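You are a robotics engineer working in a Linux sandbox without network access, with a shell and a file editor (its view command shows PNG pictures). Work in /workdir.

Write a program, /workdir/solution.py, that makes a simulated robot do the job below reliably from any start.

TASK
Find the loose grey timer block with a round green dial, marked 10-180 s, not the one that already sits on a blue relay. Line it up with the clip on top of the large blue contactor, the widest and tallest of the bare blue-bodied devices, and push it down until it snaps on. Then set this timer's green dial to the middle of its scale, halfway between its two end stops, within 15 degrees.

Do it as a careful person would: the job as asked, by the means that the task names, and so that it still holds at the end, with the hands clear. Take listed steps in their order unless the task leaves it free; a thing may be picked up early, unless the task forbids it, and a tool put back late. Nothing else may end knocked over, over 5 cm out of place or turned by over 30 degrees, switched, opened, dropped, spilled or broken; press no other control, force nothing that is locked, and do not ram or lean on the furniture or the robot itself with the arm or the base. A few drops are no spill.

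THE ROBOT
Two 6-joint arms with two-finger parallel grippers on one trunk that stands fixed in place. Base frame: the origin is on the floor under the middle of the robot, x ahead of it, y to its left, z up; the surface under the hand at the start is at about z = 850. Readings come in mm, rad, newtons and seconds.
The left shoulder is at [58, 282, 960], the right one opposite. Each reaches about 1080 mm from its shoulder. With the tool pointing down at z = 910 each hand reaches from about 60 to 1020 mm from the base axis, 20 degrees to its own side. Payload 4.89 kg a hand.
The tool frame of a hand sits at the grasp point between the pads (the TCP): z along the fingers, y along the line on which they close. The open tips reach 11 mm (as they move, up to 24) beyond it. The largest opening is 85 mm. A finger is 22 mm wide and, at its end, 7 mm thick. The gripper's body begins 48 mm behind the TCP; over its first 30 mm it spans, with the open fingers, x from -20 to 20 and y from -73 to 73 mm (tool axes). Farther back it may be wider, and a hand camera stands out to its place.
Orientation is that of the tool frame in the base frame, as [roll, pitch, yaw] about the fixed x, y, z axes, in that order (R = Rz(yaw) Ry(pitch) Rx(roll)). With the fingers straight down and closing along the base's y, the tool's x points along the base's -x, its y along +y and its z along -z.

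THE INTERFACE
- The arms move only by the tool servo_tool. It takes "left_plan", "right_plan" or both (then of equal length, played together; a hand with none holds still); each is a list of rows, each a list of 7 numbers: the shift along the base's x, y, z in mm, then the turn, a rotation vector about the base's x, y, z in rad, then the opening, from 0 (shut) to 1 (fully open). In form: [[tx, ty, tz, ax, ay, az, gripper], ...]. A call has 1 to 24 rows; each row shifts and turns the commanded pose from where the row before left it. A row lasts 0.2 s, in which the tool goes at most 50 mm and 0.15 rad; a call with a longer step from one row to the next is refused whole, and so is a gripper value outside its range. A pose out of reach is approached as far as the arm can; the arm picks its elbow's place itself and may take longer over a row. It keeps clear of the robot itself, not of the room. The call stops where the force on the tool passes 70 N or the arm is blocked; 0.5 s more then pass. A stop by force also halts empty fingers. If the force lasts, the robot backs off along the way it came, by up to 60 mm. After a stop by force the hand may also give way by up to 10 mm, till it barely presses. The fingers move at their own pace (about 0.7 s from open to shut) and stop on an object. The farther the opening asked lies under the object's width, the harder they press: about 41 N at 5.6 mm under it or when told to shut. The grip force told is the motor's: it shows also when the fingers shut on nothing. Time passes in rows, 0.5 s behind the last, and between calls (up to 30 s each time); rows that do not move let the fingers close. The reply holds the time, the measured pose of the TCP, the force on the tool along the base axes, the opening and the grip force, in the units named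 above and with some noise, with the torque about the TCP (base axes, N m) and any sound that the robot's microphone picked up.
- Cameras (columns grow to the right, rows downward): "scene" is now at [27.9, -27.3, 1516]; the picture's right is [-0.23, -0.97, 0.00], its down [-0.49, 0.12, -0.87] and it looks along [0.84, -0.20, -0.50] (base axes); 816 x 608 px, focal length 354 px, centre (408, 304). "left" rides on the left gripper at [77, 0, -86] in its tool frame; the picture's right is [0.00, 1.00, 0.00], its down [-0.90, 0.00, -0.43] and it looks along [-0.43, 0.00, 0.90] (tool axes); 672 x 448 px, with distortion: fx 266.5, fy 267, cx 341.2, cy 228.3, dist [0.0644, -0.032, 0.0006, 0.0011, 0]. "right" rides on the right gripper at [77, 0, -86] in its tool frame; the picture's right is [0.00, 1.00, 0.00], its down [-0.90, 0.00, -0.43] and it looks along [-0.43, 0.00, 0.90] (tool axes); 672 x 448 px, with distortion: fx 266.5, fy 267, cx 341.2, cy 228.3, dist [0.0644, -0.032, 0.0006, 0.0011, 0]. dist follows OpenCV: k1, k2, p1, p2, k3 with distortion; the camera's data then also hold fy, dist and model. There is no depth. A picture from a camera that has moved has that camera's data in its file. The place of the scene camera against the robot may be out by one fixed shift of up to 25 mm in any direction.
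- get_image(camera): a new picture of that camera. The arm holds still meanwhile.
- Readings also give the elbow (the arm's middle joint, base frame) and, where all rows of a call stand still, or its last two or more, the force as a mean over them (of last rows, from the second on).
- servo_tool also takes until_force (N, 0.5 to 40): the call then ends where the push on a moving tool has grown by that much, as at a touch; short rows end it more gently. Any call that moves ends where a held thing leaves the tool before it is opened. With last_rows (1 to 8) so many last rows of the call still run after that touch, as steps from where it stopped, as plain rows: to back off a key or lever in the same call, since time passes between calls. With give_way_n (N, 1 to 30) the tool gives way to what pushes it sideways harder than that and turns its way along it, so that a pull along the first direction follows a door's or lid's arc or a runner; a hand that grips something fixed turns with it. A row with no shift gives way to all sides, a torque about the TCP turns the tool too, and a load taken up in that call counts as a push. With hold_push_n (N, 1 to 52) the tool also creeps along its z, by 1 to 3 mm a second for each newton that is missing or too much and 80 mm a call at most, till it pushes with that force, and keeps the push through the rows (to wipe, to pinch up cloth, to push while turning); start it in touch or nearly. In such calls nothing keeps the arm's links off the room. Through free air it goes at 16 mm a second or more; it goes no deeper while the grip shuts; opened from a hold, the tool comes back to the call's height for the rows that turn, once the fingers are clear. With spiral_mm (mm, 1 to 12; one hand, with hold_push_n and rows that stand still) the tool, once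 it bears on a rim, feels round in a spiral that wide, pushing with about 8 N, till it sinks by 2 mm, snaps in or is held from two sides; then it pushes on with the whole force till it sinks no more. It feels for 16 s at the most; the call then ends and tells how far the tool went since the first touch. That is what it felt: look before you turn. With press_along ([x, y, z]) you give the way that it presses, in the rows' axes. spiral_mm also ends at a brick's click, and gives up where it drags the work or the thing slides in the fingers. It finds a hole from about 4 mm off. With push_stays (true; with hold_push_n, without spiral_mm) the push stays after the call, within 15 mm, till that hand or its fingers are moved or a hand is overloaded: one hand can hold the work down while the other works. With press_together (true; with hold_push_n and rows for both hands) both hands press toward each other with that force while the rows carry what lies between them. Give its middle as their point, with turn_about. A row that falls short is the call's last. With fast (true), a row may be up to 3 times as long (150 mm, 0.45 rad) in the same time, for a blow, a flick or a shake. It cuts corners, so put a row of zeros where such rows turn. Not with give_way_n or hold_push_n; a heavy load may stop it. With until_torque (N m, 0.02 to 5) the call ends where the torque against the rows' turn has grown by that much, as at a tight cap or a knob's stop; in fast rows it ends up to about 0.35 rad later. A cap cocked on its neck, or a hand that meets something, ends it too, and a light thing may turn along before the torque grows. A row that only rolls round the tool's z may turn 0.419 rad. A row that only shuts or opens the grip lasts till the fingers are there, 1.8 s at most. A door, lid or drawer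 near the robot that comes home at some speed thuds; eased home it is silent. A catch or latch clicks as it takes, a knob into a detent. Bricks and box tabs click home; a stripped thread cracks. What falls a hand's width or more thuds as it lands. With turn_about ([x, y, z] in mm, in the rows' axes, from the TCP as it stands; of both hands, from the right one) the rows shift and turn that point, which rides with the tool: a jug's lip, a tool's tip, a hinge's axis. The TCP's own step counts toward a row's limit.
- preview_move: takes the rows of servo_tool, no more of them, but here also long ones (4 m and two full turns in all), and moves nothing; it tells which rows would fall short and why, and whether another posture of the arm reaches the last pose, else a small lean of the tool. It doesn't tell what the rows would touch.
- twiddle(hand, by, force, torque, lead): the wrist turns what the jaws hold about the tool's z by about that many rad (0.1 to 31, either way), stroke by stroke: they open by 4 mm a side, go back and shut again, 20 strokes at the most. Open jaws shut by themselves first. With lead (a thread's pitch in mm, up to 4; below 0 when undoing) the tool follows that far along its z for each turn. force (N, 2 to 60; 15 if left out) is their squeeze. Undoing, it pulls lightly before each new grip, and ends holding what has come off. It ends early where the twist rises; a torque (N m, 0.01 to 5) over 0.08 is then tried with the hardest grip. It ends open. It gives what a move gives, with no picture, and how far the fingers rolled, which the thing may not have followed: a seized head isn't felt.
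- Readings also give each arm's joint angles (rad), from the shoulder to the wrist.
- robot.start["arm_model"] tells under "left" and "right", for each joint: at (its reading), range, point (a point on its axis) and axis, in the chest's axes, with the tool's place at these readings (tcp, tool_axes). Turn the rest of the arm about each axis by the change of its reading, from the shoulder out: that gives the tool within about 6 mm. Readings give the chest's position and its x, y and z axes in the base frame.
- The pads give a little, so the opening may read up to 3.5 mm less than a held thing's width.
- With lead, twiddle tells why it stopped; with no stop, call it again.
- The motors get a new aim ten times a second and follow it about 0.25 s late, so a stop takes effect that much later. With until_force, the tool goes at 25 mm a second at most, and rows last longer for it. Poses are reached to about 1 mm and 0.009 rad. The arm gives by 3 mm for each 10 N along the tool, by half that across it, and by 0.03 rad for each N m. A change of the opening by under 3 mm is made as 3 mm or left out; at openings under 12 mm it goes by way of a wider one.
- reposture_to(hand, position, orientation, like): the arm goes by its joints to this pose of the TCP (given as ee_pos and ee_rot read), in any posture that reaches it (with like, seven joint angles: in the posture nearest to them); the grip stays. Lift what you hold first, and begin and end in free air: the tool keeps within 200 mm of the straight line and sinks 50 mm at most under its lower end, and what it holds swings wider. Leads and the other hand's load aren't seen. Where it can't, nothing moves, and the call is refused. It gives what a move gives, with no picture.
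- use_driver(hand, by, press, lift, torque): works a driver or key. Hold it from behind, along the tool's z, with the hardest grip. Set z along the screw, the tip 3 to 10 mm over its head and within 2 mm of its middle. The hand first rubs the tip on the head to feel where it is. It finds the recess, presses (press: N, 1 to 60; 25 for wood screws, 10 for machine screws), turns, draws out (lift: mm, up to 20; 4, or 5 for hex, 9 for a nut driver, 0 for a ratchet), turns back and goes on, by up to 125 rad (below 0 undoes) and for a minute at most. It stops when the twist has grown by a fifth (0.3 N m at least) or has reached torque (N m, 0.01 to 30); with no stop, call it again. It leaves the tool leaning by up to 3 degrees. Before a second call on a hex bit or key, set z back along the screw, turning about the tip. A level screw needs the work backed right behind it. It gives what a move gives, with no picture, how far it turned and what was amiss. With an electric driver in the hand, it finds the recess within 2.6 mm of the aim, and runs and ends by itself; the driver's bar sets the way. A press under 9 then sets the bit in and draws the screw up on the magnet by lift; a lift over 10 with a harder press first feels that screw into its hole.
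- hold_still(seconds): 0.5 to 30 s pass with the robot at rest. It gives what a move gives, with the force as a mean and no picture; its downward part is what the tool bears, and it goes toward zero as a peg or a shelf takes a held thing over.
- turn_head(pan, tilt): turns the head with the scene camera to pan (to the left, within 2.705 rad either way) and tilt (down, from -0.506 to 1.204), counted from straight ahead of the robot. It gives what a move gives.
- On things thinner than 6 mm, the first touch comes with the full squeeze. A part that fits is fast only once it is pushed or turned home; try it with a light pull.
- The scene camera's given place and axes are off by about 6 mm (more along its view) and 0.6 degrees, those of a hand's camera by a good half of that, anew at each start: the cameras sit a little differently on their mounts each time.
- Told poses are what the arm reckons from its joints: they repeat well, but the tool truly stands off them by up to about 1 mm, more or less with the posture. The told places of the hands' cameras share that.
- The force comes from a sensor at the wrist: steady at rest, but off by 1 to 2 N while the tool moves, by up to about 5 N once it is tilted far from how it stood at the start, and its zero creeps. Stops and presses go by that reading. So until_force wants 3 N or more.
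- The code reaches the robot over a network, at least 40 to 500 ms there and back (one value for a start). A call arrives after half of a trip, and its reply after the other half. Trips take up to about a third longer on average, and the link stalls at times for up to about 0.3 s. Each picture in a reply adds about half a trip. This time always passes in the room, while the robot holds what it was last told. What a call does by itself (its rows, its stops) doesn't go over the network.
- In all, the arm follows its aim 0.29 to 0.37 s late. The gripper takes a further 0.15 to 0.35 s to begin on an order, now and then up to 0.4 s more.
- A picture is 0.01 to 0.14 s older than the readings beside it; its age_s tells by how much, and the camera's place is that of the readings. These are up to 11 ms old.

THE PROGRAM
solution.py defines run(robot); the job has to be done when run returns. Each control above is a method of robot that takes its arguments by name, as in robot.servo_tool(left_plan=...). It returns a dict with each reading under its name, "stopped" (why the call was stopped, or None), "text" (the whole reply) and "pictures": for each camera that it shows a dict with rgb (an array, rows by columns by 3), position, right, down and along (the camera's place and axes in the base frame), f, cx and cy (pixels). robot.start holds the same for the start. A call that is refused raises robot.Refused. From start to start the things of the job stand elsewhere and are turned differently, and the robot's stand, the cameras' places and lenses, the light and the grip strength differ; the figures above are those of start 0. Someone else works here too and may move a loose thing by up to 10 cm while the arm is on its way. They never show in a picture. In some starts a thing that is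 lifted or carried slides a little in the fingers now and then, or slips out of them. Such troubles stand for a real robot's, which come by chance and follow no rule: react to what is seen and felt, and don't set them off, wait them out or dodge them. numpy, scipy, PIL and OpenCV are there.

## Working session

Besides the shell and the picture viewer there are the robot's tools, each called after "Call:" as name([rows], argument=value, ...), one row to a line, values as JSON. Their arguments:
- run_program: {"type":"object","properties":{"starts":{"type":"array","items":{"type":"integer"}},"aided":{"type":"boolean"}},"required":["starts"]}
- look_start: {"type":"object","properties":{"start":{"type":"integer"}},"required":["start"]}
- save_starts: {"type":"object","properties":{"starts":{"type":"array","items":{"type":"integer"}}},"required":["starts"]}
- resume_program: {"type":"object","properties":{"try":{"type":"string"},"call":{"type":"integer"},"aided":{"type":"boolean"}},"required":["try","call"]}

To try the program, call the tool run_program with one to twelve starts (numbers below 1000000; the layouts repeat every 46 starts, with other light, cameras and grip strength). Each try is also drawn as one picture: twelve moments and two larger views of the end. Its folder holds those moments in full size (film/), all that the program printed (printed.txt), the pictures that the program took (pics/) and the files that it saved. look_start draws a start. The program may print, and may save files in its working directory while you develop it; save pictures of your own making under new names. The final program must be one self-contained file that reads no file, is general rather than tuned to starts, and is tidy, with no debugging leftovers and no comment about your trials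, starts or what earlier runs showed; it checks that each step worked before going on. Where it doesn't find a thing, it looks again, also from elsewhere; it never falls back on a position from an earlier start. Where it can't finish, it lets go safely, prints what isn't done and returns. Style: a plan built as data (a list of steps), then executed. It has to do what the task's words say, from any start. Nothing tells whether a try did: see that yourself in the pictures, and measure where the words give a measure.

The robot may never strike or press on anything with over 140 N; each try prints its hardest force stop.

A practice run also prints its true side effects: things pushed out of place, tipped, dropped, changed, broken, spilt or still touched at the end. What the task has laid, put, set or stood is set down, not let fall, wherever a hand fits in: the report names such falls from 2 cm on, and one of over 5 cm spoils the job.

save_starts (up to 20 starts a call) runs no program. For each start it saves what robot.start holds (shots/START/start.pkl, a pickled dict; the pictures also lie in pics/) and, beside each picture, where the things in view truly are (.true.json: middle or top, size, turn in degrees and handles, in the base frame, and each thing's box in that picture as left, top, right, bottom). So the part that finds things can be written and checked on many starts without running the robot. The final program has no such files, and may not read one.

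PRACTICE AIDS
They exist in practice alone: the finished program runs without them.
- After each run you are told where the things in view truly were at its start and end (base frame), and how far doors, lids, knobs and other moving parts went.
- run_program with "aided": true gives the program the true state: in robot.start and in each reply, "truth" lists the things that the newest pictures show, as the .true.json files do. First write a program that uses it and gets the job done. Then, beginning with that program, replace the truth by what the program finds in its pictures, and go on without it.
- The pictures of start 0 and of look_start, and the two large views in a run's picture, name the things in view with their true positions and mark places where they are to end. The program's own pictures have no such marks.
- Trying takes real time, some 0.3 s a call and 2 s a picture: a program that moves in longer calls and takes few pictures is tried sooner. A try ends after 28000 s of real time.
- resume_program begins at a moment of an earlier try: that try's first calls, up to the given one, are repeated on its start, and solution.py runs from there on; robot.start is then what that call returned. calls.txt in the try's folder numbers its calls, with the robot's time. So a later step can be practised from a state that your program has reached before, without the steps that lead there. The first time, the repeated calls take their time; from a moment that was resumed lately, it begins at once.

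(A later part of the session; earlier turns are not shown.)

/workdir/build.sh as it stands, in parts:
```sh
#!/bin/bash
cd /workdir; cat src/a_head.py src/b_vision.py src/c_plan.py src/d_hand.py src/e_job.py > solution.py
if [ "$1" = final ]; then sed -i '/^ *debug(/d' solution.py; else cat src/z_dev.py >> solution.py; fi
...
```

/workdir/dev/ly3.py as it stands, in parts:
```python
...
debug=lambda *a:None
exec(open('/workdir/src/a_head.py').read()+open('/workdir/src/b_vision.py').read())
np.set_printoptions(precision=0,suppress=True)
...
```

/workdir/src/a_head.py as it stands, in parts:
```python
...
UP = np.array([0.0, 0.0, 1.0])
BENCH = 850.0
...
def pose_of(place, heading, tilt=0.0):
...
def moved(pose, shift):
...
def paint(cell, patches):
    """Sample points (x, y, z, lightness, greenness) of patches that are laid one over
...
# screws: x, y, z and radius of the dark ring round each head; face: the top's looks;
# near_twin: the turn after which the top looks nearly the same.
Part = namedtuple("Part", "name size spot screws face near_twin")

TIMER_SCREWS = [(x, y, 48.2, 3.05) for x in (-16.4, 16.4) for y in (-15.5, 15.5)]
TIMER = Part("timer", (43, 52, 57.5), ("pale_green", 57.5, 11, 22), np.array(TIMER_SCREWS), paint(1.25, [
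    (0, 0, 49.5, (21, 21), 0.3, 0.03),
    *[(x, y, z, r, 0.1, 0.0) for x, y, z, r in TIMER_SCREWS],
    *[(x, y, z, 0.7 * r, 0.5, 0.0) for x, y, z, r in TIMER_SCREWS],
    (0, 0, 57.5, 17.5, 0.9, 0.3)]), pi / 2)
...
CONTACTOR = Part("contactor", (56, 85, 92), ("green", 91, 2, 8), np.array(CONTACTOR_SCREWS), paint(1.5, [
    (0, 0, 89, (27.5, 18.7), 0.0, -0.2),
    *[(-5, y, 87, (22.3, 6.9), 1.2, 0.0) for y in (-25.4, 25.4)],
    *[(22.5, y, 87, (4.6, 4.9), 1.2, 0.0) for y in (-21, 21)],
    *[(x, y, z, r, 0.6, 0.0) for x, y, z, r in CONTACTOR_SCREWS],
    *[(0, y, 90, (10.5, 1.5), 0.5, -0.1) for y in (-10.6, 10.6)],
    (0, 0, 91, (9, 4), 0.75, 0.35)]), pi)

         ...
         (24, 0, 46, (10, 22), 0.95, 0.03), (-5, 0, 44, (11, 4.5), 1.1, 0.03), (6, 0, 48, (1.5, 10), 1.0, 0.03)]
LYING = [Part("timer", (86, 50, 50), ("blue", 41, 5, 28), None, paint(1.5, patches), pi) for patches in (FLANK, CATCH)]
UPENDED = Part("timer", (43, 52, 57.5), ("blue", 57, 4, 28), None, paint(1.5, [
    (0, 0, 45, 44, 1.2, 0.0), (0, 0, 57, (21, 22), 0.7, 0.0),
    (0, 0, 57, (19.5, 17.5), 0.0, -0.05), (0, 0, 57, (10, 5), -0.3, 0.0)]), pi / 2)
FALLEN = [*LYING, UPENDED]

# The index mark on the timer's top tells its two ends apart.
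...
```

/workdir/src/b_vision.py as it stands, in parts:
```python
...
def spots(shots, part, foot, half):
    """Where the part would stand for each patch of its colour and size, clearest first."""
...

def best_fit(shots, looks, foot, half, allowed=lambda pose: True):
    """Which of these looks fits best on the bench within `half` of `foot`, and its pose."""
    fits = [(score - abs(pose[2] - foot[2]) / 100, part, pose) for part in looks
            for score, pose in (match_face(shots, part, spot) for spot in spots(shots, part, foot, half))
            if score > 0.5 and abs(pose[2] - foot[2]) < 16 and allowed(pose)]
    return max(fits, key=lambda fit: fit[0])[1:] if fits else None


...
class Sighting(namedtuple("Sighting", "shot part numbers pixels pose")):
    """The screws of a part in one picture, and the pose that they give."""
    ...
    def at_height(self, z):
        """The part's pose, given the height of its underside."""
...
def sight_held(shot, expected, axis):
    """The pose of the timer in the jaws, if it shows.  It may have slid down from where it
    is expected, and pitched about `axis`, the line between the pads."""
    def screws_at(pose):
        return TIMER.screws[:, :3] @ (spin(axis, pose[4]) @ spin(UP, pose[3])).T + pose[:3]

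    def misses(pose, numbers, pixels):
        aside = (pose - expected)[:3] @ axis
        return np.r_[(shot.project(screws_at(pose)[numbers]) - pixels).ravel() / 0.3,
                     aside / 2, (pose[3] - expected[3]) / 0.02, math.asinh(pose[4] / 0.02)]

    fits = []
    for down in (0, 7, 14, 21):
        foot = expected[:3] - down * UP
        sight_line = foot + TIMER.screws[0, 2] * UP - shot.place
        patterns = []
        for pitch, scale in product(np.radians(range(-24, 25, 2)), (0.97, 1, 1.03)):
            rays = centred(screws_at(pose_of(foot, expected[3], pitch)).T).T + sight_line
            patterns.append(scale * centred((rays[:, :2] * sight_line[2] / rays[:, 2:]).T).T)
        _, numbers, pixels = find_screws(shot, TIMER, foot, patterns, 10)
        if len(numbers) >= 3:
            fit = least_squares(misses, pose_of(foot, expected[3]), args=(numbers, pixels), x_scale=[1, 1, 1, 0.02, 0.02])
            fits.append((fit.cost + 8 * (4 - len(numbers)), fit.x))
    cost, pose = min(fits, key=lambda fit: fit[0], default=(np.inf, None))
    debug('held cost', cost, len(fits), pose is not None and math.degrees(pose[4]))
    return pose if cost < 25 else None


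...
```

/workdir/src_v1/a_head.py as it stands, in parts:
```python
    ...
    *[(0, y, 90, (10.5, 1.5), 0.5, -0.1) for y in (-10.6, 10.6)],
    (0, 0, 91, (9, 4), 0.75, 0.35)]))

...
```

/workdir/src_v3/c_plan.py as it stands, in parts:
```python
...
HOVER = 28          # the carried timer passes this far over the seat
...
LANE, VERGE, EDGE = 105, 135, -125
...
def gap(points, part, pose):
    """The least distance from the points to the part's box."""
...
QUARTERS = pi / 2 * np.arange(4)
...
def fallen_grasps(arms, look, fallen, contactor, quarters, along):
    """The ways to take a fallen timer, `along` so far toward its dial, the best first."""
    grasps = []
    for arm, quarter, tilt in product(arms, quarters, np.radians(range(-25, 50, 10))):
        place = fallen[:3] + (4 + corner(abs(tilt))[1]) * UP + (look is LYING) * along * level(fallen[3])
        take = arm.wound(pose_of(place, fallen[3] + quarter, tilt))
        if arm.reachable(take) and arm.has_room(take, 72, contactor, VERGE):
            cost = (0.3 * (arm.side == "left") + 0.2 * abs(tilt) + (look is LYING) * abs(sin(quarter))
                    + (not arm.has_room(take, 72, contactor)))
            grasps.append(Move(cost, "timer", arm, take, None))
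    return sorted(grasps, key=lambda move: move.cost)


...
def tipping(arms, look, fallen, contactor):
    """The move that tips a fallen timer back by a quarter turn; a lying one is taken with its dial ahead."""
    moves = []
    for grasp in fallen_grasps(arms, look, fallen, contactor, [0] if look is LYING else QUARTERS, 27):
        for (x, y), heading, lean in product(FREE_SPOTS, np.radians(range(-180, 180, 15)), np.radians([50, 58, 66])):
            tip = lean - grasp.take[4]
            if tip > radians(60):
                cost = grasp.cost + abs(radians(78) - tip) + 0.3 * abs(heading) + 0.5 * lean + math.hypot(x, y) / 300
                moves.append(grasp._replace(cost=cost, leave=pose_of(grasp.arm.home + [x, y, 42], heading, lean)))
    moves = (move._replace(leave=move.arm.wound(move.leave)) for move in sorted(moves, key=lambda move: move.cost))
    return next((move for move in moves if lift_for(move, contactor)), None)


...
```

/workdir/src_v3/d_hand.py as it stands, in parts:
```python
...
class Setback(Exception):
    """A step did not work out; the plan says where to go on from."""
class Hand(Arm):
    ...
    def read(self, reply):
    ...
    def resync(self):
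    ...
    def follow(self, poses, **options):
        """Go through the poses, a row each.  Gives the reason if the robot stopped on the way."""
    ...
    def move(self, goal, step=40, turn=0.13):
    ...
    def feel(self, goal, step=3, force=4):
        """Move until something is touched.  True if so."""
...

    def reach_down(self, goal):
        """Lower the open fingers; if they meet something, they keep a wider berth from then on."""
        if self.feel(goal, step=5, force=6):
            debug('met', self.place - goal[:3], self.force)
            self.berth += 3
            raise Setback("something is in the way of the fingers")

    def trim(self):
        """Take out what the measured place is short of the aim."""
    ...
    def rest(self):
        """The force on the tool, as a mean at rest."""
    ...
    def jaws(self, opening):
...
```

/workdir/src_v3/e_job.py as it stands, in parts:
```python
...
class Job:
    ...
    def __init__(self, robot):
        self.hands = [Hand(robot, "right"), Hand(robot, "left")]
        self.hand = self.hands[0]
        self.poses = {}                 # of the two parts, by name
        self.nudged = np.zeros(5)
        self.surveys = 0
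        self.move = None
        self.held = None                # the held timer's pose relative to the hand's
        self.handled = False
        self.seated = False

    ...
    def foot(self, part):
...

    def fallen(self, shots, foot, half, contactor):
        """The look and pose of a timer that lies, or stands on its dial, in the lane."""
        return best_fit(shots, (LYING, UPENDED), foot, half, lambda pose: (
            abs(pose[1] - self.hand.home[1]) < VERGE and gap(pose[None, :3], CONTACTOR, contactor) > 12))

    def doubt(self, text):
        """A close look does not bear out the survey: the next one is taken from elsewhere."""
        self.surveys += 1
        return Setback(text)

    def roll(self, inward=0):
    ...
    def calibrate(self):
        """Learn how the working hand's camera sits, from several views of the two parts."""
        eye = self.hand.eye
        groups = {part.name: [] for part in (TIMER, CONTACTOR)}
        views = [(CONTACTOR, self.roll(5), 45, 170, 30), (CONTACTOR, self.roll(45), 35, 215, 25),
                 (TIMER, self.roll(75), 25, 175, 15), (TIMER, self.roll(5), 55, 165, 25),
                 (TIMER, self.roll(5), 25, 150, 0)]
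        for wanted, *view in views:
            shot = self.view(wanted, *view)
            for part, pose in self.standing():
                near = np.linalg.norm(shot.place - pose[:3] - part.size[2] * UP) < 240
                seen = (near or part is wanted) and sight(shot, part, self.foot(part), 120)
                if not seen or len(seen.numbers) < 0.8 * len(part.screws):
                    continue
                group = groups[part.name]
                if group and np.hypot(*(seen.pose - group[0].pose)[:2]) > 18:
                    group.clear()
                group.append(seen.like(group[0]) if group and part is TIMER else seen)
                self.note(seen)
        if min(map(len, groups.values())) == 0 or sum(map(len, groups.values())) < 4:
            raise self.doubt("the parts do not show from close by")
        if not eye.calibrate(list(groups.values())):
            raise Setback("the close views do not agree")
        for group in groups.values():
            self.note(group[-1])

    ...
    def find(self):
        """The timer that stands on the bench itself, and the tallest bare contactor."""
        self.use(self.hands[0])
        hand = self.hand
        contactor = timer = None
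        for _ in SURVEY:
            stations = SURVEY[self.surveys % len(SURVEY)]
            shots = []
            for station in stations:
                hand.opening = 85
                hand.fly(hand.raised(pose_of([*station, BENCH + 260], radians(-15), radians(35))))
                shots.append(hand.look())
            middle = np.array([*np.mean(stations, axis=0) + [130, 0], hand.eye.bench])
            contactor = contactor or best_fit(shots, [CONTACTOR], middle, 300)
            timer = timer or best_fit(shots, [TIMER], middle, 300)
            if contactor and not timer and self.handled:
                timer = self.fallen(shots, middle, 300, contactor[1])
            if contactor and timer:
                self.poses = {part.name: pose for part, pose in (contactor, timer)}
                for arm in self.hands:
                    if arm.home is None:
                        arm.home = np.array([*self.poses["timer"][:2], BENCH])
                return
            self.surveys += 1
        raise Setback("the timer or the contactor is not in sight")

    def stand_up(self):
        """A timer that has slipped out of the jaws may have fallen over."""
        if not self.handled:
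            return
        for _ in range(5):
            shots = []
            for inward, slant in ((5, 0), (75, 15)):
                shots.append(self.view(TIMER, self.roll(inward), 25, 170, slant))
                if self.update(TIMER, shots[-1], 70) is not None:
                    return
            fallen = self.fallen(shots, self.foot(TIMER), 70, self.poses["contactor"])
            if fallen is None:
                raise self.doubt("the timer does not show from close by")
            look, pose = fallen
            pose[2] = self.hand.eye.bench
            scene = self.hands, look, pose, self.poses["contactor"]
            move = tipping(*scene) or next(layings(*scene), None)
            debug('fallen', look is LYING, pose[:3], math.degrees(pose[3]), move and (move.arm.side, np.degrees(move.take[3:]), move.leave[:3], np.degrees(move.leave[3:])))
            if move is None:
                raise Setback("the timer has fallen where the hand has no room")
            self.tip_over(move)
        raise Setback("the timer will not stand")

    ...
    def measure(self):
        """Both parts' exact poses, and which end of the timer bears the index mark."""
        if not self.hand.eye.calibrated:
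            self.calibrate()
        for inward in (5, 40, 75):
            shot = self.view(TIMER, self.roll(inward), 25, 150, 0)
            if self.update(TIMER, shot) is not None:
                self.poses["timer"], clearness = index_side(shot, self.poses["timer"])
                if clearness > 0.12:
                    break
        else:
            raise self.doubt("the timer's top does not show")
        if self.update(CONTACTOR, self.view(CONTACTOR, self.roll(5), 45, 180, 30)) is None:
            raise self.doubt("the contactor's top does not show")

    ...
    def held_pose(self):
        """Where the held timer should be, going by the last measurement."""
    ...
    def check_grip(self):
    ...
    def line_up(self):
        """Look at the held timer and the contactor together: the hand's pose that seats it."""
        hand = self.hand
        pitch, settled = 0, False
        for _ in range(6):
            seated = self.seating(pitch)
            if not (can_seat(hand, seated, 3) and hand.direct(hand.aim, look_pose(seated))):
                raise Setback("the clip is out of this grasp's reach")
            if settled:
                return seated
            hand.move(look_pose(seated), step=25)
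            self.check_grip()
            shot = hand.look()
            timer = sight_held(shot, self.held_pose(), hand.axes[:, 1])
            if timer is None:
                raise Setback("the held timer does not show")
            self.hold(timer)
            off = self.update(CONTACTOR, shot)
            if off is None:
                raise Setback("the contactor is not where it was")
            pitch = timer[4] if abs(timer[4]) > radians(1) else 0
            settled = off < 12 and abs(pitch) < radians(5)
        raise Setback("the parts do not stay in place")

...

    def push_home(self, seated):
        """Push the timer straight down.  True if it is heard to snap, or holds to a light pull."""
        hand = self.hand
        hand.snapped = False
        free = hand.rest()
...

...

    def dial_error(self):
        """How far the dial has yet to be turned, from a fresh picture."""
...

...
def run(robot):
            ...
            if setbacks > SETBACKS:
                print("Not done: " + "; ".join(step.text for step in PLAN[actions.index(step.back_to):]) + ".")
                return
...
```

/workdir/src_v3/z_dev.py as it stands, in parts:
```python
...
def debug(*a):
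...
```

```bash
cd /workdir && python3 - <<'EOF'
def sub(p,*pairs):
    p='/workdir/src/'+p; s=open(p).read()
    for old,new in pairs:
        assert old in s,(p,old)
        s=s.replace(old,new)
    open(p,'w').write(s)
sub('a_head.py',
('''# near_twin: the turn after which the top looks nearly the same.
Part = namedtuple("Part", "name size spot screws face near_twin")
''','''# near_twin: the turn after which the top looks nearly the same; mark: the likeness that it takes to pass.
Part = namedtuple("Part", "name size spot screws face near_twin mark", defaults=[pi, 0.5])
'''),
('''    (0, 0, 91, (9, 4), 0.75, 0.35)]), pi)''','''    (0, 0, 91, (9, 4), 0.75, 0.35)]))'''),
('''paint(1.5, patches), pi) for''','''paint(1.5, patches)) for'''),
('''(0, 0, 57, (10, 5), -0.3, 0.0)]), pi / 2)
FALLEN = [*LYING, UPENDED]
''','''(0, 0, 57, (10, 5), -0.3, 0.0)]), mark=0.62)
FALLEN = [*LYING, UPENDED]
'''))
sub('b_vision.py',
('''def best_fit(shots, looks, foot, half, allowed=lambda pose: True):
    """Which of these looks fits best on the bench within `half` of `foot`, and its pose."""
    fits = [(score - abs(pose[2] - foot[2]) / 100, part, pose) for part in looks
            for score, pose in (match_face(shots, part, spot) for spot in spots(shots, part, foot, half))
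            if score > 0.5 and abs(pose[2] - foot[2]) < 16 and allowed(pose)]
    return max(fits, key=lambda fit: fit[0])[1:] if fits else None
''','''def best_fit(shots, looks, foot, half, allowed=lambda pose: True, false_leads=()):
    """Which of these looks fits best on the bench within `half` of `foot`, and its pose.
    A place counts for less each time that it has proved a false lead."""
    fits = []
    for part in looks:
        for spot in spots(shots, part, foot, half):
            score, pose = match_face(shots, part, spot)
            height = abs(pose[2] - foot[2])
            if score > part.mark and height < 16 and allowed(pose):
                tried = sum(math.dist(pose[:2], lead) < 25 for lead in false_leads)
                fits.append((score - part.mark - height / 100 - 0.15 * tried, part, pose))
    return max(fits, key=lambda fit: fit[0])[1:] if fits else None
'''),
('''    """The pose of the timer in the jaws, if it shows.  It may have slid down from where it
    is expected, and pitched about `axis`, the line between the pads."""''',
'''    """The pose of the timer in the jaws, if it shows.  It may have slid from where it is
    expected, and pitched about `axis`, the line between the pads."""'''),
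('''    for down in (0, 7, 14, 21):''','''    for down in (0, 7, 14, 21, -7):'''),
('''            fit = least_squares(misses, pose_of(foot, expected[3]), args=(numbers, pixels), x_scale=[1, 1, 1, 0.02, 0.02])
            fits.append((fit.cost + 8 * (4 - len(numbers)), fit.x))
    cost, pose = min(fits, key=lambda fit: fit[0], default=(np.inf, None))
    debug('held cost', cost, len(fits), pose is not None and math.degrees(pose[4]))
    return pose if cost < 25 else None
''','''            fit = least_squares(misses, pose_of(foot, expected[3]), x_scale=[1, 1, 1, 0.02, 0.02],
                                args=(numbers, pixels))
            fits.append((fit.cost + 8 * (4 - len(numbers)), Sighting(shot, TIMER, numbers, pixels, fit.x)))
    cost, seen = min(fits, key=lambda fit: fit[0], default=(np.inf, None))
    debug('held cost', cost, len(fits), seen and seen.pose[2] - expected[2], seen and math.degrees(seen.pose[4]))
    if cost > 25:
        return None
    slid = abs(seen.pose[4]) > radians(1.5) or abs(seen.pose[2] - expected[2]) > 2.5
    return seen.pose if slid else seen.at_height(expected[2])
'''))
sub('c_plan.py',
('''(look is LYING) * along''','''(look is not UPENDED) * along'''),
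('''(look is LYING) * abs(sin(quarter))''','''(look is not UPENDED) * abs(sin(quarter))'''),
('''[0] if look is LYING else QUARTERS''','''QUARTERS if look is UPENDED else [0]'''))
sub('d_hand.py',
('''    def reach_down(self, goal):''','''    def press(self, force, **options):
        """Push straight down with this force."""
        self.follow([self.aim] * 6, hold_push_n=force, press_along=[0, 0, -1], **options)

    def ease(self, free):
        """Back off upward until the force reads about as it did in free air."""
        for _ in range(12):
            push = (self.rest() - free)[2]
            if push < 2:
                break
            self.follow([moved(self.aim, max(1, 0.4 * push) * UP)])
        self.resync()

    def reach_down(self, goal):'''))
sub('e_job.py',
('''        self.surveys = 0
''','''        self.surveys = 0
        self.false_leads = []
'''),
('''    def fallen(self, shots, foot, half, contactor):
        """The look and pose of a timer that lies, or stands on its dial, in the lane."""
        return best_fit(shots, (LYING, UPENDED), foot, half, lambda pose: (
            abs(pose[1] - self.hand.home[1]) < VERGE and gap(pose[None, :3], CONTACTOR, contactor) > 12))

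    def doubt(self, text):
        """A close look does not bear out the survey: the next one is taken from elsewhere."""
        self.surveys += 1
        return Setback(text)
''','''    def in_lane(self, looks, shots, foot, half, contactor):
        """The look and pose of the timer once it has been handled: it can only be in the lane."""
        def allowed(pose):
            return abs(pose[1] - self.hand.home[1]) < VERGE and gap(pose[None, :3], CONTACTOR, contactor) > 12

        return best_fit(shots, looks, foot, half, allowed, self.false_leads)

    def doubt(self, part):
        """A close look does not bear out the survey: the next one is taken from elsewhere."""
        self.surveys += 1
        self.false_leads.append(self.poses[part.name][:2])
        return Setback(f"the {part.name} does not show from close by")
'''),
('''        if min(map(len, groups.values())) == 0 or sum(map(len, groups.values())) < 4:
            raise self.doubt("the parts do not show from close by")
''','''        rarer = min((TIMER, CONTACTOR), key=lambda part: len(groups[part.name]))
        if not groups[rarer.name] or sum(map(len, groups.values())) < 4:
            raise self.doubt(rarer)
'''),
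('''            contactor = contactor or best_fit(shots, [CONTACTOR], middle, 300)
            timer = timer or best_fit(shots, [TIMER], middle, 300)
            if contactor and not timer and self.handled:
                timer = self.fallen(shots, middle, 300, contactor[1])
            if contactor and timer:
                self.poses = {part.name: pose for part, pose in (contactor, timer)}
                for arm in self.hands:
                    if arm.home is None:
                        arm.home = np.array([*self.poses["timer"][:2], BENCH])
                return
''','''            contactor = contactor or best_fit(shots, [CONTACTOR], middle, 300)
            if not timer and not self.handled:
                timer = best_fit(shots, [TIMER], middle, 300, false_leads=self.false_leads)
            elif not timer and contactor:
                timer = self.in_lane([TIMER, *FALLEN], shots, middle, 300, contactor[1])
            if contactor and timer:
                self.poses = {part.name: pose for part, pose in (contactor, timer)}
                for arm in self.hands:
                    if not self.handled:
                        arm.home = np.array([*self.poses["timer"][:2], BENCH])
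                return
'''),
('''            fallen = self.fallen(shots, self.foot(TIMER), 70, self.poses["contactor"])
            if fallen is None:
                raise self.doubt("the timer does not show from close by")
''','''            fallen = self.in_lane(FALLEN, shots, self.foot(TIMER), 70, self.poses["contactor"])
            if fallen is None:
                raise self.doubt(TIMER)
'''),
("debug('fallen', look is LYING,","debug('fallen', [look is x for x in FALLEN],"),
('''raise self.doubt("the timer's top does not show")''','raise self.doubt(TIMER)'),
('''raise self.doubt("the contactor's top does not show")''','raise self.doubt(CONTACTOR)'),
('''            pitch = timer[4] if abs(timer[4]) > radians(1) else 0
''','''            pitch = timer[4]
'''),
('''PLAN[actions.index(step.back_to):]''','''PLAN[index:]'''),
)
p='/workdir/src/e_job.py'; s=open(p).read()
old=s[s.index('    def push_home'):s.index('    def dial_error')]
new='''    def push_home(self, seated, force):
        """Push the timer straight down; where it lands on the clip's rim, feel round for the way in.
        True if it is heard to snap, or holds to a light pull."""
        hand = self.hand
        hand.snapped = False
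        free = hand.rest()
        self.check_grip()
        if not hand.feel(moved(seated, -8 * UP), step=1.5) and not hand.snapped:
            return False
        debug('touch', hand.place - seated[:3], hand.force - free, hand.snapped)
        if not hand.snapped:
            hand.press(force, spiral_mm=3)
            debug('spiral', hand.place - seated[:3], hand.force - free, hand.snapped)
        if not hand.snapped and force > 20:
            hand.press(force)
            debug('push', hand.place - seated[:3], hand.force - free, hand.snapped)
        hand.ease(free)
        if hand.snapped:
            return True
        home = hand.aim
        hand.move(moved(home, 5 * UP), step=2)
        fast = (free - hand.rest())[2] > 2.5
        debug('pull', hand.force - free)
        if fast:
            hand.move(home, step=2)
        return fast

    def snap_on(self):
        hand = self.hand
        for force in (15, 15, 25, 35, 46):
            seated = self.line_up()
            hand.move(moved(seated, HOVER * UP), step=25)
            if not hand.feel(moved(seated, 9 * UP), step=5, force=8):
                hand.trim()
                if self.push_home(seated, force):
                    self.seated = True
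                    self.poses["timer"], self.held = self.held_pose(), None
                    hand.jaws(hand.width + 12)
                    hand.move(moved(hand.aim, 20 * UP), step=10)
                    return
            hand.move(moved(seated, HOVER * UP), step=15)
        raise Setback("the timer does not snap on")

'''
s=s.replace(old,new); open(p,'w').write(s)
EOF
grep -n "LYING" src/*.py dev/t7.py; ./build.sh
```

```text
src/a_head.py:110:LYING = [Part("timer", (86, 50, 50), ("blue", 41, 5, 28), None, paint(1.5, patches)) for patches in (FLANK, CATCH)]
src/a_head.py:114:FALLEN = [*LYING, UPENDED]
dev/t7.py:6:        look=UPENDED if rng.random()<0.15 else LYING
dev/t7.py:8:        body=placed(np.array([[x,y,20] for x in ((-14,43) if look is LYING else (-22,22)) for y in (-22,22)]),F)
dev/t7.py:15:        if tip and look is LYING: break
dev/t7.py:16:        if tip: look=LYING; F=pose_of([*m.leave[:2],850],m.leave[3]); F[:3]-=10*level(F[3])
1438 solution.py
```

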